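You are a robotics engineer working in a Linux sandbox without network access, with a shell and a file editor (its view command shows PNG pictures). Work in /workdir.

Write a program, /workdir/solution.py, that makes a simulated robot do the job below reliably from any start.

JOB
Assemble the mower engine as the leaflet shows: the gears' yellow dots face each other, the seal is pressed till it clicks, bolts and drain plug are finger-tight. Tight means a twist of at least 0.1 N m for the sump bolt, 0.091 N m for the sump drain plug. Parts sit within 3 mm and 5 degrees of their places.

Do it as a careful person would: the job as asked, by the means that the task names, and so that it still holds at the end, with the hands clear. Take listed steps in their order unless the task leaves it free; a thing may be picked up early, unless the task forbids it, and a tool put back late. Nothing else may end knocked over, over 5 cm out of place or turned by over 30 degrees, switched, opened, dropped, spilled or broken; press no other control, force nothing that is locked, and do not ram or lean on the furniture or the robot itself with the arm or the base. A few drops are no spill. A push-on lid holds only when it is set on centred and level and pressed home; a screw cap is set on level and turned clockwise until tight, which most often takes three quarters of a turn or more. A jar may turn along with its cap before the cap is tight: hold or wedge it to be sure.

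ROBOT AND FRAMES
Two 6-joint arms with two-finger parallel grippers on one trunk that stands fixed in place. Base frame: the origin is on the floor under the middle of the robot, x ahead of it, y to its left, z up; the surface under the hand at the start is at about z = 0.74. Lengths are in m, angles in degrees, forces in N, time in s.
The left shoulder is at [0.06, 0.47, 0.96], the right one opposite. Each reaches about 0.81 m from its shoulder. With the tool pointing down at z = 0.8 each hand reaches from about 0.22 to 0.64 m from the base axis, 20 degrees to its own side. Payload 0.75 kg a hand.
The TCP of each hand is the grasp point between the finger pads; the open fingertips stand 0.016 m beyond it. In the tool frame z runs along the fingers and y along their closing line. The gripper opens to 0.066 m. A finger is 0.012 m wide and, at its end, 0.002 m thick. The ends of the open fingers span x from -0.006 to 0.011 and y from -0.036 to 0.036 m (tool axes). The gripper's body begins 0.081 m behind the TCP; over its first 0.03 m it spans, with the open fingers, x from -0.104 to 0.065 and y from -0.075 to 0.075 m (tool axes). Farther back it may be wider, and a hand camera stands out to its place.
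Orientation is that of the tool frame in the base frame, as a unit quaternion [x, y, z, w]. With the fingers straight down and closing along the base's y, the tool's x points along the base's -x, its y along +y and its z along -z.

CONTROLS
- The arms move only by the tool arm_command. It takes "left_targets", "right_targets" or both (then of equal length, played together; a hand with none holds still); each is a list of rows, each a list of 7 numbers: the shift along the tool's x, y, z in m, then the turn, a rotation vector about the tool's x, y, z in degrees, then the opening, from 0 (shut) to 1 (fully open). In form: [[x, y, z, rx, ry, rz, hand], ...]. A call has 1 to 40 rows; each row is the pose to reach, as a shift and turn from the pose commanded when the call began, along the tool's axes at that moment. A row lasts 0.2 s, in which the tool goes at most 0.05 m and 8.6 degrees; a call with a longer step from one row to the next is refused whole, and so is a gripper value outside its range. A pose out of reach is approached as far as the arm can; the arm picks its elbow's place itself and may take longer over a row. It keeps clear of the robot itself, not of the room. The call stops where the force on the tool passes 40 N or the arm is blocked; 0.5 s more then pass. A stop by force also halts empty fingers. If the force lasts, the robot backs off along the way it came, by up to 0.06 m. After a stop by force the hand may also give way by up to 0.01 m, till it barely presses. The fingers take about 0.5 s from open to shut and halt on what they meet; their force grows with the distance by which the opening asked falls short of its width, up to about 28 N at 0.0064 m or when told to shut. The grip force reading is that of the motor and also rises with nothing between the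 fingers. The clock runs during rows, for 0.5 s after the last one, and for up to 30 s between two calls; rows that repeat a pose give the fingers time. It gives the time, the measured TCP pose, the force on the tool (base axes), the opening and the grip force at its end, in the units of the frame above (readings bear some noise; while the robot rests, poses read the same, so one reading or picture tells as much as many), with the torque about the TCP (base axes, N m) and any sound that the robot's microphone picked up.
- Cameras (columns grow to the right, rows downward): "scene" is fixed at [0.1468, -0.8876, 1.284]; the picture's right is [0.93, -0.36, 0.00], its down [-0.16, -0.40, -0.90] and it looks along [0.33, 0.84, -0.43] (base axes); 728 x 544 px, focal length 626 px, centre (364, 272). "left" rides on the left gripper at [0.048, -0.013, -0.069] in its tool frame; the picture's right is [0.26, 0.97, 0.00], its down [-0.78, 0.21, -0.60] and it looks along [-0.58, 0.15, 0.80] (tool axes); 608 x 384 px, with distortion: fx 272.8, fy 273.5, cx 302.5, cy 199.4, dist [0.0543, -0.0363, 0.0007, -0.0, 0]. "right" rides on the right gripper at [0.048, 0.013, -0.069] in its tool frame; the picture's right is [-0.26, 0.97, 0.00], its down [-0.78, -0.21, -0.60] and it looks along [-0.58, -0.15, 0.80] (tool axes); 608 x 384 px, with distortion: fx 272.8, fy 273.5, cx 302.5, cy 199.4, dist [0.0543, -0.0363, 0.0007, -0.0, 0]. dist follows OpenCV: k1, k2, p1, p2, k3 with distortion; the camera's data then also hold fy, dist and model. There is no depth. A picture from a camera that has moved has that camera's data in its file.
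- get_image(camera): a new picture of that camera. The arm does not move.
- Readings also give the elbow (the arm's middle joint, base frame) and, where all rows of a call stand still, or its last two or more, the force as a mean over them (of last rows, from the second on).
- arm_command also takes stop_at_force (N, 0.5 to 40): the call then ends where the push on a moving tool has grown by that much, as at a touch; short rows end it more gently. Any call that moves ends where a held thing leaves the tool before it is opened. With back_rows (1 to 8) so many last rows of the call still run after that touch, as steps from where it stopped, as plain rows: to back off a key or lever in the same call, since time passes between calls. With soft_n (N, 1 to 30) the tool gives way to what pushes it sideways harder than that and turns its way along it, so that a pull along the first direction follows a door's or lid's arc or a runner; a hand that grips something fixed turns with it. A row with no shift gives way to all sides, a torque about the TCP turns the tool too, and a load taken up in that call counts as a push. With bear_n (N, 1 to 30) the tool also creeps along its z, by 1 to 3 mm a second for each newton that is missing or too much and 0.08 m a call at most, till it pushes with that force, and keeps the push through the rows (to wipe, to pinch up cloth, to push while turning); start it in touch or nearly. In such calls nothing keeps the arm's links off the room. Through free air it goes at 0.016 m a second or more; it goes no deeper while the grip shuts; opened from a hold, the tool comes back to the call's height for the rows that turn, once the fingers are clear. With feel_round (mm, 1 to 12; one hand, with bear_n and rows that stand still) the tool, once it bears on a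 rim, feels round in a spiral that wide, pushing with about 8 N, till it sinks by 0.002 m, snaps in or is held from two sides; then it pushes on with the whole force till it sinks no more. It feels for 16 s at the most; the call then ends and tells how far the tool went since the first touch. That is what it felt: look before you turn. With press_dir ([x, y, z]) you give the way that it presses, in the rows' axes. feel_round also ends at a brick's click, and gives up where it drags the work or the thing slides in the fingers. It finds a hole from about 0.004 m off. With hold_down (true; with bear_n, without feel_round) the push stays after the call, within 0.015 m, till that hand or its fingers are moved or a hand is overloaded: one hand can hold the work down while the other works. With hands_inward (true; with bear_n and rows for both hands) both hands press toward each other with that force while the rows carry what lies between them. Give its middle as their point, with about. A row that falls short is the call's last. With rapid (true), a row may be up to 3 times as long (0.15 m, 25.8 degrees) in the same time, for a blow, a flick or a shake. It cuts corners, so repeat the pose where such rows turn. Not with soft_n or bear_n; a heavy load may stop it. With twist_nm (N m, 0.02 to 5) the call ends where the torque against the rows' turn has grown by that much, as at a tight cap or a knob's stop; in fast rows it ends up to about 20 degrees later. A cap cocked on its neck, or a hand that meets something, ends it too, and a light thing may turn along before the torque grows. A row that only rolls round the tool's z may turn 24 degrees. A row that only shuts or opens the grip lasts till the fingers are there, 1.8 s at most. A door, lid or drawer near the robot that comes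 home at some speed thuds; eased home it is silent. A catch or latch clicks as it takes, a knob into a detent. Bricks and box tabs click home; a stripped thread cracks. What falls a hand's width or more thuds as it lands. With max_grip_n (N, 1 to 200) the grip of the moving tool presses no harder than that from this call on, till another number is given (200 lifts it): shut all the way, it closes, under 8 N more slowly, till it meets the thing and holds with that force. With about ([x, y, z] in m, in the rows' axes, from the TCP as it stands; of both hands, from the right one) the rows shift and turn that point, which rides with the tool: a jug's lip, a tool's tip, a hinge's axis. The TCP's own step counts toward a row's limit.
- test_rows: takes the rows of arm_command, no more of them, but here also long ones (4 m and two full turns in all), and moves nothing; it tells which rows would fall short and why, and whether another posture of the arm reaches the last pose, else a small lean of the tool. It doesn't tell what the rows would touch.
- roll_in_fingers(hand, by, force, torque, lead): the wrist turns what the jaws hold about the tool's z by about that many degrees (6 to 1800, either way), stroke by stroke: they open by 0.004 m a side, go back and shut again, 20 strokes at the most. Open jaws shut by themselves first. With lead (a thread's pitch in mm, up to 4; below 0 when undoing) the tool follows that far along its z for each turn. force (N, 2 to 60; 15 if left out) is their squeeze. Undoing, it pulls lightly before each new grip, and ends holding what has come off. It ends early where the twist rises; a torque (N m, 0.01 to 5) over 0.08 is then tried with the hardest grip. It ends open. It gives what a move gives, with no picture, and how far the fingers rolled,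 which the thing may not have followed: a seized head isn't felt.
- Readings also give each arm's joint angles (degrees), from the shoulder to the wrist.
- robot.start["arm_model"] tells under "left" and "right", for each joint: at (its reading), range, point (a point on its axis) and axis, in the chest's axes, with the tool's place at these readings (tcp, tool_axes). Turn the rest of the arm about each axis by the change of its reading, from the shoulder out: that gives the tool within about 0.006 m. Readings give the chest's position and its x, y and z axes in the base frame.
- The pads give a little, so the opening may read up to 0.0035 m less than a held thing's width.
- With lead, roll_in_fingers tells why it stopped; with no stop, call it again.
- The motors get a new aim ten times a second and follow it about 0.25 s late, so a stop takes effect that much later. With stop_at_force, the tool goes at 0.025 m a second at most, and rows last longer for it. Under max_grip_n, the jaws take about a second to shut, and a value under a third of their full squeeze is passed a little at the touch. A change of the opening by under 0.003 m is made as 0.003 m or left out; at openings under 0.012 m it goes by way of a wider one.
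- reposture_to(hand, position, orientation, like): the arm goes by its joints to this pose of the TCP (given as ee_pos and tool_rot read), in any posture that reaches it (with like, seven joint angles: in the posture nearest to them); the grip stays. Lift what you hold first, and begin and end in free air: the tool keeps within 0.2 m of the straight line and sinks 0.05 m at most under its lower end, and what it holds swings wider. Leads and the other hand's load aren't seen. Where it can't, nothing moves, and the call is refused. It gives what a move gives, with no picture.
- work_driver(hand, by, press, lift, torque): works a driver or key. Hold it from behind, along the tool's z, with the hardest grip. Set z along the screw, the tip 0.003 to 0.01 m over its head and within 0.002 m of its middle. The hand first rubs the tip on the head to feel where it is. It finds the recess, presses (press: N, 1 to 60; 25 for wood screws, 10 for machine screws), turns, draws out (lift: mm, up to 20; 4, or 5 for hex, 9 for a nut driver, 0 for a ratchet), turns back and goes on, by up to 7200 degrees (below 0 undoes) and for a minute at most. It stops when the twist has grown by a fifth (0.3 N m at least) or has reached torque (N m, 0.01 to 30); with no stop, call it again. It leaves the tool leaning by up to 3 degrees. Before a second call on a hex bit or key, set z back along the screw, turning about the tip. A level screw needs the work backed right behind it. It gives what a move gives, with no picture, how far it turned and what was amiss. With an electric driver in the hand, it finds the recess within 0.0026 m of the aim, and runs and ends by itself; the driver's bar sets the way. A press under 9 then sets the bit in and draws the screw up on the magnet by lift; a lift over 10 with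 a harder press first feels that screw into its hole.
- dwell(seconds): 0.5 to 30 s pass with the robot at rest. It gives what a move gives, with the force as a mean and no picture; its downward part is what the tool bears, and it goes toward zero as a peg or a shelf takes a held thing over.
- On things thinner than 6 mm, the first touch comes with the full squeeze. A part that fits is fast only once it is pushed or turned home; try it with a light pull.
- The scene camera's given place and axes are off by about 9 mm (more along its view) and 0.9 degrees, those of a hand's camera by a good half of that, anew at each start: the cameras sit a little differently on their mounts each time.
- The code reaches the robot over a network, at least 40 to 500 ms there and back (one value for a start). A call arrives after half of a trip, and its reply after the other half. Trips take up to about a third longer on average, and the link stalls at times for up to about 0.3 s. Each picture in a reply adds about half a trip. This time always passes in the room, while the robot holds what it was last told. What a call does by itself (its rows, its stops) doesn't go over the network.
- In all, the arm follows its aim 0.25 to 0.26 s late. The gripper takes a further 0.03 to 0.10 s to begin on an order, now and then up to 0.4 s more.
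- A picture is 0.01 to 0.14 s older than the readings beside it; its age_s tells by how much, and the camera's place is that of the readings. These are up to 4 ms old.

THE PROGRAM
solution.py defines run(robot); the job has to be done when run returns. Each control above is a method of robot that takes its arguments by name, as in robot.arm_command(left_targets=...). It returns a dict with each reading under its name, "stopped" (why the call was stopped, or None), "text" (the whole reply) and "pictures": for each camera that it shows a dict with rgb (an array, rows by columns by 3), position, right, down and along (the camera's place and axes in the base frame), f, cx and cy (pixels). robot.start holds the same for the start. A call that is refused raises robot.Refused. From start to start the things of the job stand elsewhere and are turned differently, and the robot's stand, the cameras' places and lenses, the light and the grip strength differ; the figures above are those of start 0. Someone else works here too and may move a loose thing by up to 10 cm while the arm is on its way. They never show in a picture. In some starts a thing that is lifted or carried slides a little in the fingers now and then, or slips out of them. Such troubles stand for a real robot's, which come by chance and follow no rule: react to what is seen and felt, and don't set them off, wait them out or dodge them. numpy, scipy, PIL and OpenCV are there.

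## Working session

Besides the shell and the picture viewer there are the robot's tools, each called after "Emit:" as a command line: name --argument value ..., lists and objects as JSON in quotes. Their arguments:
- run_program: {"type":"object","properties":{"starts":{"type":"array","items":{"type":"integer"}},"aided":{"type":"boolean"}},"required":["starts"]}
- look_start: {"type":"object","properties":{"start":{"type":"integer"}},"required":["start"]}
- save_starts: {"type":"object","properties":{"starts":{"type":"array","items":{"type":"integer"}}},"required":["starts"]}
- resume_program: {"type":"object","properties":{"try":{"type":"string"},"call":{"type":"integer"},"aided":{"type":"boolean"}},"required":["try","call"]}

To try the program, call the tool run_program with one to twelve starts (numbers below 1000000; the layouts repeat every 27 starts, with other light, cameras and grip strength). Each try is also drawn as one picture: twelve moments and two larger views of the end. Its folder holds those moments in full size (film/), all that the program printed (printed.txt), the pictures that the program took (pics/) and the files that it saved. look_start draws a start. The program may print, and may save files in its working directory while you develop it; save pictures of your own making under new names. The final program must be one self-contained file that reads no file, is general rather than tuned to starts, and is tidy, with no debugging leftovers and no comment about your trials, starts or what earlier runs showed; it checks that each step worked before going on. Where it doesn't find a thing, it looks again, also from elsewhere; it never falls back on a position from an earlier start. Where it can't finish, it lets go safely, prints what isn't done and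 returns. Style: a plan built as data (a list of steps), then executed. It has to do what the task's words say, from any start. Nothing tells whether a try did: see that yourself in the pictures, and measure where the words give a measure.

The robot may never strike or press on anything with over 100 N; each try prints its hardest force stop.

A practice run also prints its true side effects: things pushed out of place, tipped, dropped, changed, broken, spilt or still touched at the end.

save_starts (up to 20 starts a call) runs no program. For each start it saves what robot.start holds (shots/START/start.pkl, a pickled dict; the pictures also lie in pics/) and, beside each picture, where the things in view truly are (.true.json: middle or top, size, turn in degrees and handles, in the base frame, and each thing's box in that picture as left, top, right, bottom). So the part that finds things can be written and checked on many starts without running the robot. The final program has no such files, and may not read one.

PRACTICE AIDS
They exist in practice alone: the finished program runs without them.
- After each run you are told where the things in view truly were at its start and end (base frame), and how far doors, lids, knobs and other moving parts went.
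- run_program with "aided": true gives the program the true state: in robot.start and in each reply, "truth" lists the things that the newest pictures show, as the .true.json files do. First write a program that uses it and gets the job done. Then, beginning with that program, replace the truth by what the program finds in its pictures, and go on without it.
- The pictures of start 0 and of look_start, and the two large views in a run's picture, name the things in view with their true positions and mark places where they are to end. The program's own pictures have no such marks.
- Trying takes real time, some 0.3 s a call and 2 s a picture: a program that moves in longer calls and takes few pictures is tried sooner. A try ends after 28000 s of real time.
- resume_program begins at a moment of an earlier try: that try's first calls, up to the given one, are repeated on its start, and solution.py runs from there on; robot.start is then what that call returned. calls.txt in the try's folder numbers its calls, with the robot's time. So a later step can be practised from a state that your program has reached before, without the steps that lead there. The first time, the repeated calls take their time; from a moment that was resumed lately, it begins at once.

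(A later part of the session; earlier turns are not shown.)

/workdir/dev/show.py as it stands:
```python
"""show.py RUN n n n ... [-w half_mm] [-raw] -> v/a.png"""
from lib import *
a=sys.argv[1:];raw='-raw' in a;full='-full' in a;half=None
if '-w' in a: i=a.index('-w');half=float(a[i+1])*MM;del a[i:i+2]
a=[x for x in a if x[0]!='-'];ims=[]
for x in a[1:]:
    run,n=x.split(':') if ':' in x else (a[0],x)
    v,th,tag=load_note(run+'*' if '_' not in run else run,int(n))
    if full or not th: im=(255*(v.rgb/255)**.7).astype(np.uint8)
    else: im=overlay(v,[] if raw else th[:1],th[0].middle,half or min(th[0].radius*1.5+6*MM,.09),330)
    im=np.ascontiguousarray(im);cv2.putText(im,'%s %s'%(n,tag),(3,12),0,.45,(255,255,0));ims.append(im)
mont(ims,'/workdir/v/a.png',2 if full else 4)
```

```bash
cd /workdir; python show.py 076_start700034 121 125 126 128 130 132; cp v/a.png v/a1.png; python show.py 076_start124532 137 138 139 141 142 146 147 149 150 152; sed -n 1,330p dev/src/j_shop.py
```

```text
# ---------------------------------------------------------------------------- the work

PAD, TIP = np.array([4, 0, 13]) * MM, np.array([4, 0, 15]) * MM
SEEN, PLAIN, FLUSH = 0.62, 0.85, 2 * MM


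def slacks(sideways, height, tilt, spin):
    """Weights for a nudge, from how much is allowed in mm and degrees."""
    return np.diag(1 / np.r_[np.array([sideways, sideways, height]) * MM, np.array([tilt, tilt, spin]) * DEG])


def stroke_for(tool):
    """How far the fingers can roll a hexagon in one go."""
    return (120 if tool[2, 2] < -np.cos(7 * DEG) else 60) * DEG


class Load:
    """A thing in the fingers."""

    def __init__(self, arm, thing, hold, grip):
        self.arm, self.thing, self.hold, self.origin = arm, thing, hold, thing.T
        self.score, self.usual, self.doubtful = 1.2, 1.2, False
        inside = inverse(arm.tool) @ thing.T
        pinched = carry(inside, carry(grip, PAD))
        if not hold.roll:
            inside = turned(inside, righting(inside[:3, 2], unit(inside[:3, 2] * [1, 0, 1])), pinched)
        if thing.kind in THREADED and not hold.cost:
            inside = spun(inside, wrap(bearing(inside[1, :2]) - 90 * DEG, 60 * DEG))
        self.inside = self.at_first = shifted(inside, [0, -pinched[1], 0])

    @property
    def T(self):
        return self.arm.tool @ self.inside

    @property
    def grip(self):
        return inverse(self.inside)

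    @property
    def lost(self):
        return self.gone or self.score < 0.5 or self.arm.width < (0.75 * self.hold.width - 1.5) * MM

    @property
    def gone(self):
        """Whether the fingers are empty. Where they hold softly, only the picture tells."""
        return self.score < 0.62 if self.thing.kind in GENTLE else self.arm.width < 2 * MM

    def tool_for(self, T):
        return T @ self.grip

    def tool_to_rest(self, T, relief):
        """The tool's pose for setting it down. If it has swung too far, the bench has to turn it back."""
        cost = awkwardness(self.arm, shifted(self.tool_for(T), UP * 4 * MM)[None], HOVER, relief, self.arm.width)[0]
        return self.tool_for(T) if np.isfinite(cost) else T @ inverse(self.at_first)

    def measure(self, others, doubt=0.93, earlier=None):
        """Looks how the thing lies in the fingers; under this share of its usual score, also whether it has slid or swung."""
        view = self.arm.look()
        views = [view]
        if earlier:
            earlier.T = view.T
            views.append(earlier)
        axes, pinch, own = view.tool[:3, :3], carry(view.tool, PAD), self.T[:3, 2]
        squash = (self.thing.kind == 'seal') * np.clip(1 - self.arm.width / (self.hold.width * MM), 0, 0.5)
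        oval = pose(rotation=np.eye(3) - squash * np.outer(self.grip[:3, 1], self.grip[:3, 1]))
        held = self.T @ oval

        def merit(fit):
            """The farther off a fit is, the better it has to be."""
            moved = norm(self.thing.at(fit[1]).points(50) - self.thing.at(held).points(50)).mean()
            return fit[0] - min(moved / (16 * MM), 0.27)

        def drawn(T):
            thing, lever = self.thing.at(T), T[:3, 3] - pinch
            likely = np.vstack([freedom((0.7, 0.3, 0.7), (2 if thing.kind == 'gasket' else 0.5, 2, 0), axes, lever),
                                np.r_[np.cross(own, lever), own] * DEG])
            thing.T = refine(T, sightings(thing, views, others, 8 * MM), likely, (5, 3, 2, 1.5, 1.5))
            return rate(thing, sightings(thing, views, others), others), thing.T

        (score, T), self.doubtful = drawn(held), False
        if score < doubt * self.usual:
            sights = sightings(self.thing.at(held), views, others, 25 * MM)
            # Swung edge on, the seal would fit any straight edge behind it.
            swings = [axes[:, 1] * a for a in range(-32, 33, 4) if abs(a) < 13 or self.thing.kind != 'seal']
            if self.thing.kind in (*GEARS, 'gasket'):
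                swings += [own * a + axes[:, 1] * b for a in range(-12, 13, 2) for b in (-4, 0, 4)]
            if self.thing.kind == 'gasket':
                swings += [axes[:, 0] * a for a in range(-12, 13, 2)]
            slides = np.array([np.r_[axes @ [x, 0, z], 0, 0, 0] for x in range(-9, 10) for z in range(-10, 11)]) * MM
            guesses = [search([turned(held, rot(swing * DEG), pinch)], sights, slides, 1.5 * MM) for swing in swings]
            guesses = sorted(guesses, key=lambda guess: -guess[1])[:5] + [search([held], sights, slides / 3, MM)]
            fits = [drawn(drawn(guess)[1]) for guess, _ in guesses]
            other = max(fits, key=lambda fit: fit[0])  #dev
            note('slid?', score, other[0], gap(self.inside, inverse(view.tool) @ other[1]) / SCALE) if other[0] > score + 0.1 else 0  #dev
            score, T = max([(score, T), *fits], key=merit)
            self.doubtful = any(fit[0] > score + 0.1 for fit in fits)
        note('measure', self.thing.kind, gap(self.inside, inverse(view.tool) @ T) / SCALE, score, self.arm.width / MM, view=view, things=[self.thing.at(T), self.thing.at(self.T)])  #dev
        self.score, self.usual = score, max(score, self.usual)
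        if score > 0.5:
            self.inside = inverse(view.tool) @ T @ np.linalg.inv(oval)
        return view

    def check(self, others):
        before, view = self.inside, self.measure(others)
        if self.thing.kind in SLIM and (self.doubtful or self.score < 0.5 or norm(gap(before, self.inside)[:3]) > 1.5 * MM):
            # What lies behind a slim part may be taken for it, but not in two pictures from different heights.
            self.inside = before
            self.arm.lift(15 * MM)
            self.measure(others, earlier=view)
        if self.lost:
            raise Trouble('the %s is not in the fingers' % self.thing.kind)


class Shop:
    """The two arms and what is known of the things on the bench."""

    def __init__(self, robot):
        self.robot = robot
        self.arms = [Arm(robot, hand) for hand in ('left', 'right')]
        self.things, self.mounted, self.bench, self.surveys = [], [], None, 0
        self.busy, self.load, self.views, self.strokes = None, None, [], 16

    @property
    def loose(self):
        return [thing for thing in self.things if thing.kind not in FIXTURES and thing not in self.mounted]

    def others(self, without):
        return [thing for thing in self.things if thing is not without]

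    def relief(self, without=None):
        """The other things, as the hand has to keep clear of them. It may touch what the thin washer lies on."""
        thin = without and without.kind == 'washer'
        return Relief([other.at(shifted(other.T, -UP * 4 * MM)) if thin and rests_on(without, other) else other
                       for other in self.others(without)])

    def place_of(self, step, height):
        for thing in self.things:
            if thing.kind == 'crankcase':
                return thing.T @ pose(np.r_[step.at, height] * MM, rot_z(step.turn))
        raise Trouble('the crankcase is not to be seen')

    # ------------------------------------------------------------------------ getting about

    def move(self, arm, goal, opening=None):
        """Brings an arm to these readings by a way that is clear of everything, and sets the fingers once it is up."""
        load = self.load if self.load and self.load.arm is arm else None
        opening = arm.opening if opening is None else opening
        relief, points = self.relief(load and load.thing), hand_points(max(arm.width, opening))
        if load:
            points = np.vstack([points, load.thing.at(load.inside).points(400)])

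        def room(way):
            return relief.room(np.array([arm.tool_pose(q) for q in way]), points, 0.6, 12 * MM)

        def across(i, j, arch):
            t = np.linspace(0, 1, int(np.abs((up[i] - down[j]) * [3, 3, 2, 1, 1, 0.7]).sum() / (5 * DEG)) + 3)[:, None]
            return up[i] + (down[j] - up[i]) * t - np.sin(np.pi * t) * SHOULDER * arch * 5 * DEG

        if arm is not self.busy:
            # A stop of the other arm may have reset this one's commanded pose.
            self.busy, arm.sure = arm, False
        arm.resume()
        if load and arm.strained:
            self.draw_in()
        up, down = arm.ladder(arm.q), arm.ladder(goal)
        rungs = [range(room(ladder).argmax(), len(ladder), 2) for ladder in (up, down)]
        best = -1.0, None
        for choice in sorted(itertools.product(*rungs, (0, 1, 2, 4)), key=lambda c: c[0] + c[1] + 2.5 * c[2]):
            best = max(best, (room(across(*choice)).min(), choice))
            if best[0] > 11 * MM:
                break
        note('move', arm.hand, best) if best[0] < 11 * MM else 0  #dev
        if best[0] < 2 * MM:
            raise Trouble('there is no clear way for the %s arm' % arm.hand)
        i, j, _ = best[1]
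        rising, over, sinking = (arm.paced(way, pace) if len(way) > 1 else []
                                 for way, pace in ((up[:i + 1], 0.55), (across(*best[1]), 1.0), (down[j::-1], 0.55)))
        onward = over + sinking + [goal]
        opens = rising and opening > arm.opening
        for path, fingers in [(rising, arm.opening), (onward, opening)] if opens else [(rising + onward, opening)]:
            if not arm.follow(path, opening=fingers):
                raise Trouble('the %s arm was stopped on its way' % arm.hand)

    def draw_in(self):
        """Hauls the load toward the shoulder, high enough to pass over what is in the way."""
        arm, relief = self.load.arm, self.relief(self.load.thing)
        inward = unit((arm.chain.shoulder - arm.tool[:3, 3]) * [1, 1, 0])
        points = self.load.thing.at(self.load.inside).points()
        for rise in np.arange(30, 150, 10) * MM:
            way = np.array([shifted(arm.tool, UP * rise + inward * step * MM) for step in range(-10, 120, 10)])
            if relief.room(way, points, 0.6, 12 * MM).min() > 11 * MM:
                break
        arm.haul(shifted(arm.tool, UP * rise))

    def travel(self, arm, T, opening=None):
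        """Brings a tool to a pose, with the other arm out of the way."""
        goal = arm.joints_for(T)
        if goal is None:
            raise Trouble('the %s arm does not reach' % arm.hand)
        self.park([other for other in self.arms if other is not arm])
        # A hard push may have reset the commanded pose unannounced.
        arm.sure = False
        self.move(arm, goal, opening)

    def stand_over(self, point, tip, opening, rise, without=None, rolling=False, shunned=(), slope=np.zeros(3)):
        """Brings a point of a hand over a point, as upright as it reaches and with one finger up a slope; returns the arm and its pose down there."""
        relief, options = self.relief(without), []
        stances = [(0, turn) for turn in range(-150, 151, 15)] + list(itertools.product(range(2, 33, 2), (0, -15, 15, -30, 30)))
        for arm, (slant, turn) in itertools.product(self.arms, np.array(stances) * DEG):
            axes = tool_axes(bearing(point - arm.chain.shoulder) + turn, slant)
            # Slanting fingers dip as they roll.
            tool = pose(point + UP * rolling * np.sin(slant) * 10 * MM, axes) @ pose(-tip)
            sweep = np.array([spun(tool, side * stroke_for(tool) / 2) for side in (np.linspace(-1, 1, 7) if rolling else (0,))])
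            cost = awkwardness(arm, sweep, rise, relief, opening).max() + slant / (4 * DEG) + abs(turn) / (90 * DEG)
            cost += sum(12 * np.exp(-norm(carry(tool, arm.mount[:3, 3]) - view.eye) / (60 * MM)) for view in shunned)
            options.append((cost + 200 * (slope @ axes[:, 0]) ** 2 + 0.5 * (arm is not self.busy), arm, tool))
        cost, arm, tool = cheapest(options)
        note('stand', arm.hand, cost, float(np.arccos(-tool[2, 2]) / DEG))  #dev
        if not np.isfinite(cost):
            raise Trouble('no hand reaches the engine')
        self.travel(arm, shifted(tool, UP * rise), opening)
        return arm, tool

    def park(self, arms):
        for arm in sorted(arms, key=lambda arm: -arm.side * arm.tool[1, 3]):
            if np.abs(arm.q - station(arm, *PARK))[:5].max() > 5 * DEG:
                self.move(arm, station(arm, *PARK))

    # ------------------------------------------------------------------------ looking

    def survey(self):
        """Pictures of the whole bench from both hands, each time from other places."""
        aside = np.array([3, 0, 0, 0, 0, 12]) * DEG * (0, 1, -1, 2, -2)[self.surveys % 5]
        views, self.surveys = [], self.surveys + 1
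        self.park(self.arms)
        for arm in self.arms:
            for place in SURVEY:
                self.move(arm, np.clip(station(arm, *place) + aside, Chain.LOW, Chain.HIGH), OPEN)
                views.append(arm.look())
            self.park([arm])
        return views

    def get_ready(self):
        views = self.survey()
        while calibrate(self.arms, views) < 20:
            if self.surveys == 3:
                raise Trouble('the grain of the bench does not show')
            views += self.survey()
        for arm in self.arms:
            find_fingertips(arm, views)
        self.views, (self.things, self.bench) = views, find_all(views, EVERYTHING, [])
        keep(self, views)  #dev

    def take_stock(self):
        """Looks the bench over again, and seeks the things that are not where they were."""
        views, faint = self.survey(), []
        for thing in self.loose:
            seen = fit(thing, views, self.things)
            note('stock', thing.kind, thing.middle, seen.score) if seen.score < 0.9 else 0  #dev
            if seen.score > 0.8:
                thing.T = seen.T
            else:
                self.things.remove(thing)
                faint += [seen] * int(seen.score > SEEN)
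        missing = Counter(EVERYTHING) - Counter(thing.kind for thing in self.things)
        found = find_all(views, list(missing.elements()), self.things, self.bench)[0]
        note('found', *[(t.kind, t.middle / MM, float(lean(t.T) / DEG), t.score) for t in found])  #dev
        for thing in sorted(found + faint, key=lambda thing: -thing.score):
            if missing[thing.kind] and not any(other.surrounds(thing.middle) for other in self.loose if other.kind == thing.kind):
                missing[thing.kind] -= 1
                self.things.append(thing)
        keep(self, views)  #dev

    def seek(self, thing, trail=()):
        """Finds a thing that has been pushed about, from those places of the survey that show its spot best."""
        others, views = self.others(thing), []
        for view in sorted((sight.view for sight in sightings(thing, self.views, others)), key=self.views.index):
            self.park([arm for arm in self.arms if arm is not view.arm])
            self.move(view.arm, view.q)
            carried = [self.load.thing.at(self.load.T).points(20)] if self.load and self.load.arm is view.arm else []
            views.append(view.arm.look(carried))
        found, _ = find_all(views, [thing.kind], others, self.bench, thing.middle[:2] - 0.12, (0.24, 0.24))
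        if not any(seen.score > PLAIN for seen in found):
            # It may have stayed behind, half hidden.
            found += [Thing(thing.kind, T, rate(thing.at(T), sightings(thing.at(T), views, others), others)) for T in trail]
        found = sorted((seen for seen in found if seen.score > SEEN), key=lambda seen: -seen.score)
        note('sought', thing.middle / MM, *[(t.kind, t.middle / MM, float(lean(t.T) / DEG), t.score) for t in found[:2]], view=views[0], things=found[:1])  #dev
        if not found:
            raise Trouble('the %s has rolled away' % thing.kind)
        thing.T = found[0].T

    def recognise(self, arm, thing):
        """Looks whether a thing is still about where it was, and notes more exactly where."""
        view = arm.look()
        seen = fit(thing, [view], self.things, 3 * MM, respin=False)
        if seen.score < 0.85:
            other = fit(thing, [view], self.things, 12 * MM)
            seen = other if other.score > seen.score + 0.1 else seen
        note('recognise', thing.kind, gap(thing.T, seen.T) / SCALE, seen.score, view=view, things=[seen])  #dev
        if seen.score > SEEN:
            thing.T = seen.T
        elif visible(thing.points(60), view, self.others(thing)).mean() > 0.3:
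            raise Trouble('the %s is not where it was' % thing.kind)

    def gauge(self, step, thing):
        """Looks how high a part stands over its seat; from elsewhere too, if that is not plain to see."""
        seat, others, views = self.place_of(step, step.seat), self.others(thing), []
        there = thing.at(spun(seat, bearing((inverse(seat) @ thing.T)[:, 0])))
        ahead = np.array([-0.6, 0, 0.8]) * max(65 * MM, 1.3 * thing.radius)
        for attempt in range(3):
            if attempt or step.kind in BROAD:
                self.stand_over(there.middle, ahead, OPEN, 0.0, shunned=views)
            views.append(self.busy.look())
            highest = step.mouths[0] if attempt == 2 else step.release
            seen = fit_on_axis(there, views, others, max(highest - step.seat, 24) * MM)
            proud = (carry(seen.T, feet(step.kind))[:, 2] - seat[2, 3]).max()
            # An empty hole may look like a part that lies too deep.
            seen.score *= proud > -2 * FLUSH
            note('gauge', thing.kind, gap(seat, seen.T) / SCALE, proud / MM, seen.score, view=views[-1], things=[seen])  #dev
            if seen.score > PLAIN and (attempt or not FLUSH < proud < 2 * FLUSH):
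                break
        if seen.score < (0.8 if step.kind in BROAD else SEEN):
            self.mounted.remove(thing)
            raise Trouble('the %s does not show in its place' % step.kind)
        thing.T = seen.T
        if LOOKS[step.kind].dot:
            # One tooth looks like the next, so a plain dot has the last word.
            T, shine = face_dot(seen, sightings(seen, views, others), others)
python3.13: can't open file '/workdir/show.py': [Errno 2] No such file or directory
python3.13: can't open file '/workdir/show.py': [Errno 2] No such file or directory
```

View /workdir/v/a1.png

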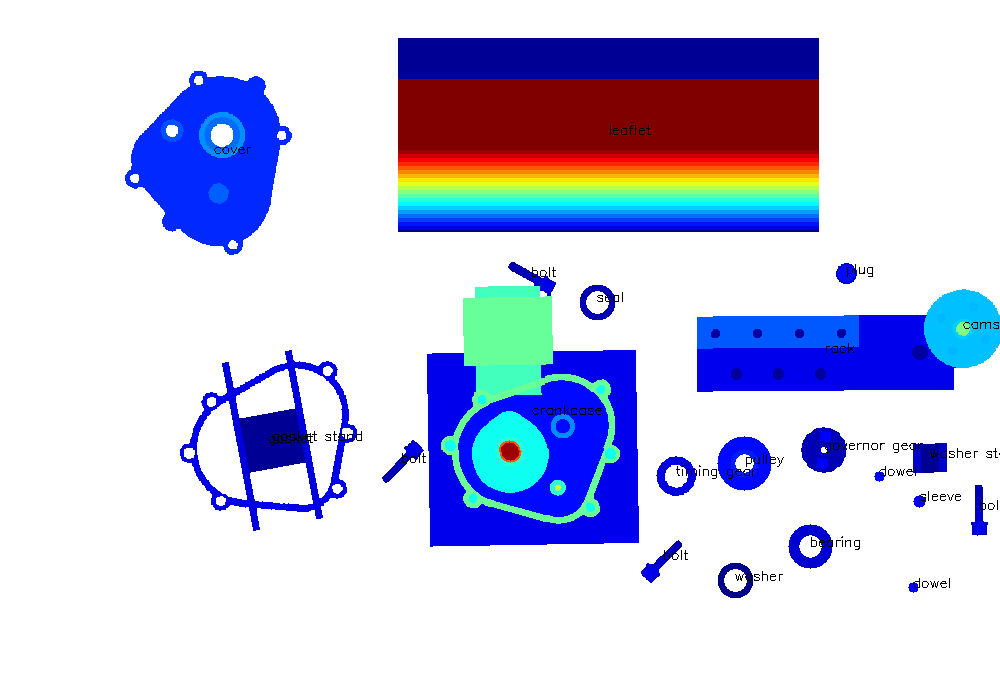

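View /workdir/v/a.png

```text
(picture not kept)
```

```bash
cd /workdir/dev; export OMP_NUM_THREADS=1; python show.py 076_start700034 121 125 126 128 130 132; cp ../v/a.png ../v/a1.png; python show.py 076_start124532 137 138 139 141 142 146 147 149 150 152; cat src/g_find.py
```

```text
# ---------------------------------------------------------------------------- finding things

# Chromas against that of the bench, and how widely each strays.
GREY, BLUE, GREEN = (-0.24, -0.25, 0.13), (-0.85, -0.72, 0.4), (-0.7, 0.12, 0.3)
YELLOW, RED, WOODEN = (-0.05, 0.52, 0.2), (0.3, -0.2, 0.3), (-0.03, 0.08, 0.2)

# How a kind looks: its colour, how many times it repeats in a turn (0: round), the leans (degrees)
# at which it comes to rest, the score of its edges when it fits, and the radius (mm) of its dot.
Looks = namedtuple('Looks', 'colour repeats leans score dot', defaults=(0,))
LOOKS = {
    'crankcase': Looks(GREY, 1, (0,), 0.78),
    'leaflet': Looks(GREY, 1, (0,), 0.7),
    'cover': Looks(GREY, 1, (0,), 0.78),
    'gasket': Looks(GREEN, 1, (0,), 0.85),
    'camshaft': Looks(GREY, 1, (0, 49.5, 140), 0.55, 34),
    'pulley': Looks(YELLOW, 0, (0,), 0.79),
    'bearing': Looks(RED, 0, (0,), 0.85),
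    'washer': Looks(YELLOW, 0, (0,), 0.88),
    'sleeve': Looks(BLUE, 0, (0, 90), 0.8),
    'timing gear': Looks(GREY, 1, (0,), 0.55, 16.6),
    'seal': Looks(GREY, 0, (0,), 0.86),
    'governor gear': Looks(GREY, 2, (0,), 0.45),
    'plug': Looks(YELLOW, 6, (0, 104, 55), 0.58),
    'rack': Looks(WOODEN, 1, (0,), 0.85),
    'gasket stand': Looks(WOODEN, 2, (0,), 0.75),
    'washer stand': Looks(WOODEN, 2, (0,), 0.65),
    'bolt': Looks(GREY, 6, (82,), 0.58),
    'dowel': Looks(GREY, 0, (0, 90), 0.65),
}
FIXTURES = ('crankcase', 'leaflet', 'rack', 'gasket stand', 'washer stand')
KEYED, THREADED, BROAD = ('timing gear', 'camshaft', 'gasket', 'cover'), ('bolt', 'plug'), ('gasket', 'cover')
SLIM, THIN = ('sleeve', 'dowel', 'bolt', 'plug'), ('washer', 'gasket')
GEARS = ('timing gear', 'camshaft', 'governor gear')
EVERYTHING = [*LOOKS, 'bolt', 'bolt', 'bolt', 'dowel']
NEXT_TEETH = np.arange(-8, 9) * DEG


def feet(kind):
    """The points of a part that have to find their holes or pins."""
    return np.c_[DOWELS_AT, [0, 0]] * MM if kind in BROAD else np.zeros((1, 3))


def likeness(tint, colour):
    u, v = tint[..., 0] - colour[0], tint[..., 1] - colour[1]
    # Bare metal may mirror a bluish light.
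    bluish = np.clip(-0.4 * u - 0.92 * v, 0, 0.15 * (colour is GREY))
    return np.exp(-((u + 0.4 * bluish) ** 2 + (v + 0.92 * bluish) ** 2) / (2 * colour[2] ** 2))


def upside_down(thing):
    return thing.kind == 'camshaft' and lean(thing.T) > 90 * DEG


def set_on_bench(thing):
    """The thing, turned as it is, resting on the bench with its middle over the origin."""
    return thing.at(shifted(thing.T, [*-thing.middle[:2], BENCH - thing.points(3000)[:, 2].min()]))


class Plan:
    """The bench from above, layer by layer: the level edges and the colours that the pictures agree on."""

    def __init__(self, views, corner, size):
        self.views, self.corner, self.shape = views, np.array(corner), np.round(np.divide(size, 2 * MM)).astype(int) * 2
        self.layers, self.open = {}, np.ones(self.shape, np.float32)

    def cells(self, points):
        return np.round((points[..., :2] - self.corner) / MM).astype(np.int32)

    def bench(self):
        """The corners of the bench's top, by its colour and its edges."""
        layer, options = self.layer(0, 2), []
        wood = np.clip(layer[..., 2] * 8 + 1, -1, 1) * np.any(layer != 0, -1)
        for turn in np.arange(-2, 2.1, 0.4) * DEG:
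            corners = np.array([(1, 1), (1, -1), (-1, -1), (-1, 1)]) * BENCH_SIZE / 2 @ rot_z(turn)[:2, :2].T
            inside, sides = np.zeros((2, 321, 521), np.float32)
            cells = np.round(corners[:, ::-1] / (2 * MM)).astype(np.int32) + [260, 160]
            cv2.fillConvexPoly(inside, cells, 1)
            for k in range(4):
                cv2.line(sides, cells[k - 1], cells[k], (-1) ** k)
            score = sum(cv2.filter2D(image, -1, kernel / np.abs(kernel).sum(), borderType=cv2.BORDER_CONSTANT)
                        for image, kernel in ((wood, inside), (layer[..., 0], sides)))
            options.append((score.max(), corners + self.corner + np.array(np.unravel_index(score.argmax(), score.shape)) * 2 * MM))
        return max(options, key=lambda option: option[0])[1]

    def restrict(self, outline, inside):
        """From now on looks only well inside a convex outline, or well outside it."""
        mask = cv2.fillConvexPoly(np.zeros(self.shape, np.uint8), cv2.convexHull(self.cells(outline)[:, ::-1].copy()), 1)
        self.open *= mask if inside else 1 - cv2.dilate(mask, np.ones((7, 7)))

    def layer(self, height, cell=1):
        """Edges as vectors of twice their angle, and tints, at this many millimetres."""
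        if (height, cell) not in self.layers:
            self.layers[height, cell] = self.gather(height) if cell == 1 else \
                cv2.GaussianBlur(self.layer(height), (0, 0), 1.2)[::cell, ::cell] * np.float32([2, 2, 1, 1])
        return self.layers[height, cell]

    def gather(self, height):
        total = np.zeros((*self.shape, 5), np.float32)
        for view in self.views:
            over = view.eye[2] - BENCH - height * MM
            first, last = (np.clip((view.eye[:2] + k * over - self.corner) / MM, 0, self.shape).astype(int) for k in (-1.3, 1.3))
            if (last - first).min() < 8:
                continue
            corner = self.corner + first * MM
            top, valid = view.plan_view(corner, last - first, MM, BENCH + height * MM)
            smooth = cv2.GaussianBlur(np.sqrt(top + np.float32(6)) @ Sighting.BLEND.T, (0, 0), 0.7)
            dx, dy = (cv2.Sobel(smooth, cv2.CV_32F, k, 1 - k, scale=1 / 8) for k in (0, 1))
            xx, xy, yy = (np.einsum('ijk,ijk->ij', a, b) for a, b in ((dx, dx), (dx, dy), (dy, dy)))
            x, y = (((corner[k] - view.eye[k] + np.arange((last - first)[k]) * MM) / over) ** 2 for k in (0, 1))
            weight = (valid / (1 + x[:, None] + y) ** 3 / over ** 2).astype(np.float32)
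            share = weight / (xx + yy + 0.1)
            total[first[0]:last[0], first[1]:last[1]] += np.dstack(
                [(yy - xx) * share, -2 * xy * share, view.tint(top)[..., :2] * weight[..., None], weight])
        return total[..., :4] / (total[..., 4:] + 0.1)

    def match(self, thing, cell):
        """How well a thing's edges and colour fit with it over each cell instead of over the origin."""
        half = int(thing.radius / MM / cell) + 8

        def stamp(points, values):
            kernel = np.zeros((2 * half + 1,) * 2, np.float32)
            np.add.at(kernel, tuple(np.round(points[:, :2] / MM / cell).astype(int).T + half), values)
            return kernel

        def layer_of(points):
            return int(np.median(points[:, 2] - BENCH) / MM / 4 + 0.5) * 4

        points, along = thing.shape.outline(carry(inverse(thing.T), thing.middle + UP))
        points, along = carry(thing.T, points), along @ thing.T[:3, :3].T
        height = layer_of(points)
        near = np.abs(points[:, 2] - BENCH - height * MM) < 6 * MM
        layer, angle = self.layer(height, cell), 2 * bearing(along[near].T)
        body = thing.points(20000)
        inside = (stamp(body[np.abs(body[:, 2] - BENCH - height * MM) < 10 * MM], 1) > 0).astype(np.float32)
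        whole = (stamp(body, 1) > 0).astype(np.float32)
        around = cv2.dilate(whole, np.ones((3, 3)), iterations=5) - cv2.dilate(whole, np.ones((3, 3)))
        colour = LOOKS[thing.kind].colour
        terms = [(likeness(layer[..., 2:], colour) * (colour is not WOODEN), inside / inside.sum() - 0.8 * around / around.sum()),
                 (layer[..., 0], stamp(points[near], np.cos(angle) / len(angle))),
                 (layer[..., 1], stamp(points[near], np.sin(angle) / len(angle)))]
        mask = self.open[::cell, ::cell]
        return mask * sum(cv2.filter2D(image * mask, -1, kernel, borderType=cv2.BORDER_CONSTANT) for image, kernel in terms)

    def guesses(self, kind, tilt, known):
        """The likeliest poses of a kind at one lean, apart from where known things are."""
        looks, size = LOOKS[kind], Thing(kind, pose()).radius
        cell = 2 if size > 30 * MM else 1
        if looks.dot and not tilt:
            turns = np.arange(3) * 1.35 / looks.dot
        elif tilt or (looks.repeats and size > 20 * MM):
            turns = np.arange(0, 2 * np.pi / (1 if tilt else looks.repeats), np.clip(4 * MM / size, 2.5 * DEG, 15 * DEG))
        else:
            turns = [0.0]
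        trials = [set_on_bench(Thing(kind, pose(rotation=rot_z(turn) @ rot_y(tilt)))) for turn in turns]
        best, which = -1.0, 0
        for i, trial in enumerate(trials):
            score = self.match(trial, cell)
            best, which = np.maximum(best, score), np.where(score > best, i, which)
        peaks = np.argwhere((best == cv2.dilate(best, np.ones((13, 13)))) & (best > 0.1))
        for peak in peaks[np.argsort(-best[tuple(peaks.T)])]:
            trial, place = trials[which[tuple(peak)]], self.corner + peak * cell * MM
            if overlap(trial.at(shifted(trial.T, [*place, 0 if kind in FIXTURES else 14 * MM])), known) < 0.3:
                yield trial.at(shifted(trial.T, [*place, 0]))


def overlap(thing, others):
    """The share of a thing that lies in others."""
    points = thing.points(150)
    inside = np.zeros(len(points), bool)
    for other in others:
        if other is not thing and norm(other.middle - thing.middle) < other.radius + thing.radius:
            inside |= other.holds(points)
    return inside.mean()


def rests_on(thing, other):
    covered = np.any([thing.holds(other.points() + UP * rise * MM) for rise in range(1, 8)], axis=0)
    return thing.middle[2] > other.middle[2] + MM and covered.mean() > 0.015


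def tints(points, sights, others):
    """The mean tint at each of these points with how often it is washed out by glare, and which of them are seen."""
    total, count = np.zeros((len(points), 4)), np.zeros(len(points))
    for s in sights:
        seen = visible(points, s.view, others)
        rgb = sample(s.view.rgb, s.view.project(points[seen]))
        total[seen] += np.c_[s.view.tint(rgb), rgb.max(1) > 245]
        count += seen
    return total / np.maximum(count, 1)[:, None], count > 0


def spun(T, angle):
    return T @ pose(rotation=rot_z(angle))


def face_dot(thing, sights, others):
    """Turns a gear's pose so that its dot lies on the spot that is brighter and yellower than both its sides; also says by how much."""
    turns, radius = np.arange(0, 360, 2) * DEG, LOOKS[thing.kind].dot
    ring = np.c_[circle(radius * MM, count=180), np.full(180, thing.shape.faces[:, 2].min() + MM)]
    tint, seen = tints(carry(thing.T, ring), sights, others)
    shine, aside = np.where(seen, tint[:, 1] + tint[:, 2], -np.inf), round(5.5 / radius / (2 * DEG))
    sides = np.maximum(np.roll(shine, aside), np.roll(shine, -aside))
    dot = np.maximum(shine - np.maximum(sides, np.median(shine[seen]) if seen.any() else 0) - 0.15, 0)
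    peak = turns[(dot + np.roll(dot, 1) + np.roll(dot, -1)).argmax()]
    near = wrap(turns - peak)
    weight = dot * (np.abs(near) < 4.5 / radius)
    face_dot.last = dot.max(), dot[np.abs(near) > 8 / radius].max()  #dev
    return spun(thing.T, peak + (weight @ near) / (weight.sum() + 1e-9)), dot.max()


def rate(thing, sights, others):
    """About 1 for a thing whose edges and colour the pictures show."""
    looks = LOOKS[thing.kind]
    body = thing.shape.faces if lean(thing.T) < 0.3 else thing.shape.cloud[::len(thing.shape.cloud) // 150 | 1]
    tint, seen = tints(carry(thing.T, body) + 0.5 * MM * UP, sights, [o for o in others if o is not thing])
    colour = np.maximum(likeness(tint, looks.colour), 0.7 * tint[:, 3])[seen].mean() if seen.any() else 0.0
    thing.parts = search([thing.T], sights)[1], colour  #dev
    edges = search([thing.T], sights)[1] / looks.score
    return edges * min(1.0, 0.3 + colour / (0.7 if looks.colour is not RED else 0.5))


def fit(thing, views, others, reach=4 * MM, rises=(0,), respin=True):
    """The thing where the pictures show it, within reach of where it is thought to be."""
    looks, fitted = LOOKS[thing.kind], thing.at(thing.T)
    others = [o for o in others if o is not thing]
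    lying, grain = lean(thing.T) > 20 * DEG, max(MM, reach / 5)
    sights = sightings(fitted, views, others, reach + max(rises) + thing.radius / 5)
    if not sights:
        return fitted
    poses = [fitted.T]
    if lying or (looks.repeats and not looks.dot and thing.radius > 20 * MM):
        poses = [turned(fitted.T, rot_z(k * grain / thing.radius), thing.middle) for k in range(-3, 4)]
    if respin and looks.dot:
        poses = [spun(T, k * 0.6 / looks.dot) for T in poses for k in range(-3, 5)][::3 if lying else 2]
    fitted.T, _ = search(poses, sights, lattice(reach, grain, rises), grain)
    shine = np.inf
    for _ in range(2):
        if respin and looks.dot and not upside_down(thing):
            fitted.T, shine = face_dot(fitted, sights, others)
        elif respin and (looks.dot or looks.repeats > 1) and looks.colour is not WOODEN:
            turns = np.arange(0, 360 / looks.repeats, 7 if looks.dot else 12) * DEG
            fitted.T, _ = search([spun(fitted.T, turn) for turn in turns], sights, lattice(MM, MM))
        sights = sightings(fitted, views, others)
        if looks.dot:
            fitted.T, _ = search([spun(fitted.T, turn) for turn in NEXT_TEETH], sights, lattice(0.5 * MM, 0.5 * MM))
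        raised = len(sights) > 1 and (lying or fitted.T[2, 3] > BENCH + MM)
        likely = freedom((2, 2, 1.5 if raised else 0.2), (2, 2, 3) if raised else (0, 0, 3 * bool(looks.repeats)))
        if lying and looks.repeats:
            likely = np.vstack([likely, np.r_[0, 0, 0, fitted.T[:3, 2] * 4 * DEG]])
        fitted.T = refine(fitted.T, sights, likely)
    fitted.score = rate(fitted, sights, others) * (1.0 if shine > 0.1 else 0.7)
    return fitted


def perches(gasket):
    """The poses of the gasket on its seat, and with either eye or both on top of a dowel."""
    yield gasket.T
    first, second = carry(gasket.T, feet(gasket.kind))
    for (one, other), roll in itertools.product(np.array([(11, 0), (0, 11), (11, 11)]) * MM, np.arange(-8, 9, 4) * DEG):
        along = unit(second - first + UP * (other - one))
        yield shifted(turned(gasket.T, rot(along * roll) @ righting(unit(second - first), along), first), UP * one)


def fit_on_axis(thing, views, others, highest):
    """The thing where the pictures show it: in its place, or up to so much above it."""
    if thing.kind == 'gasket':
        poses, turns = perches(thing), np.arange(-3, 4) * DEG
        steps, grain, likely = lattice(6 * MM, 1.5 * MM), 2 * MM, freedom((3, 3, 3), (3, 3, 2))
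    else:
        poses = [shifted(thing.T, UP * rise) for rise in np.arange(0, highest + 3 * MM, 6 * MM)]
        turns = NEXT_TEETH if thing.kind in KEYED else np.arange(0, 60 if thing.kind in THREADED else 1, 10) * DEG
        steps, grain = lattice(0.5 * MM, 0.5 * MM, np.arange(-3, 4) * MM), MM
        likely = freedom((0.4, 0.4, 2), (0.2, 0.2, 2 * bool(LOOKS[thing.kind].repeats)))
    fits = []
    for T in poses:
        seen = thing.at(T)
        sights = sightings(seen, views, others, 12 * MM)
        if T[2, 3] - thing.T[2, 3] > {'washer': 10 * MM, 'seal': 3 * MM}.get(thing.kind, np.inf):
            # It may hang askew on the shaft.
            tilts = [turned(T, rot(level(way * DEG) * tilt * DEG), seen.middle) for way in range(0, 360, 30) for tilt in (8, 16)]
            seen.T = refine(search([T, *tilts], sights, steps, grain)[0], sights, freedom((1.5, 1.5, 2), (6, 6, 0)), (5, 3, 2, 1.5))
        else:
            seen.T = refine(search([spun(T, turn) for turn in turns], sights, steps, grain)[0], sights, likely)
        seen.score = rate(seen, sightings(seen, views, others), others) - 0.04 * bool(fits)
        fits.append(seen)
    return max(fits, key=lambda seen: seen.score)


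def headed(camshaft, views, others):
    """A lying camshaft turned the way that the pictures show; its teeth would mislead this search."""
    plain = Thing('plain camshaft', camshaft.T)
    for turns, reach, grain in ((range(-48, 49, 12), 15 * MM, 3 * MM), (range(-9, 10, 3), 4.5 * MM, 1.5 * MM)):
        poses = [turned(plain.T, rot_z(turn * DEG), plain.middle) for turn in turns]
        plain.T, _ = max((search([T], sightings(plain.at(T), views, others, 25 * MM, 4), lattice(reach, grain), grain) for T in poses),
                         key=lambda found: found[1])
    return camshaft.at(refine(plain.T, sightings(plain, views, others), freedom((2, 2, 0.5), (1, 1, 3))))


def find(plan, kind, count, known):
    """The best fitting things of a kind, best first, that do not lie in known things or in each other."""
    size = Thing(kind, pose()).radius
    fits, found = [], []
    for tilt in LOOKS[kind].leans:
        for guess in itertools.islice(plan.guesses(kind, tilt * DEG, known), count + (3 if size > 80 * MM else 12 if size > 20 * MM else 20)):
            guess = headed(guess, plan.views, known) if kind == 'camshaft' and tilt else guess
            thing = fit(guess, plan.views, known)
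            if kind not in FIXTURES and (thing.score < 0.93 or overlap(thing, known) > 0.1):
                fits.append(fit(guess, plan.views, known, rises=np.arange(0, 25, 2) * MM))
                fits[-1].score *= 0.95
            fits.append(thing)
            found = []
            for thing in sorted(fits, key=lambda t: -t.score):
                if overlap(thing, known + found) < 0.3 and not any(other.surrounds(thing.middle) for other in known + found):
                    found.append(thing)
            if sum(thing.score > 0.85 for thing in found) >= count:
                return found
    return found


def facing_robot(leaflet):
    """The leaflet is found by its foot, which looks the same from behind."""
    return leaflet if leaflet.T[0, 0] > 0 else leaflet.at(turned(leaflet.T, rot_z(np.pi), leaflet.middle))


def stand_under(gasket):
    return Thing('gasket stand', pose([*carry(gasket.T, [3 * MM, -25 * MM, 0])[:2], BENCH], rot_z(bearing(gasket.T[:, 0]))))


def find_all(views, kinds, known, bench=None, corner=(0.2, -0.7), size=(0.72, 1.4)):
    """Things of these kinds beside the known ones, and the bench's outline."""
    plan, found = Plan(views, corner, size), []
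    bench = plan.bench() if bench is None else bench
    plan.restrict(bench + unit(bench - bench.mean(0)) * 12 * MM, inside=True)
    for kind in sorted(set(kinds), key=list(LOOKS).index):
        for leaflet in (thing for thing in known + found if thing.kind == 'leaflet'):
            plan.restrict(leaflet.points(20000), inside=False)
        count = list(kinds).count(kind)
        if kind == 'gasket stand':
            fits = [fit(stand_under(thing), views, known + found) for thing in found if thing.kind == 'gasket']
        else:
            fits = find(plan, kind, count, known + found)
        report(kind, count, fits)  #dev
        found += [facing_robot(thing) if kind == 'leaflet' else thing
                  for thing in fits[:count] if thing.score > (0.65 if kind in FIXTURES else 0.55)]
    return found, bench
```

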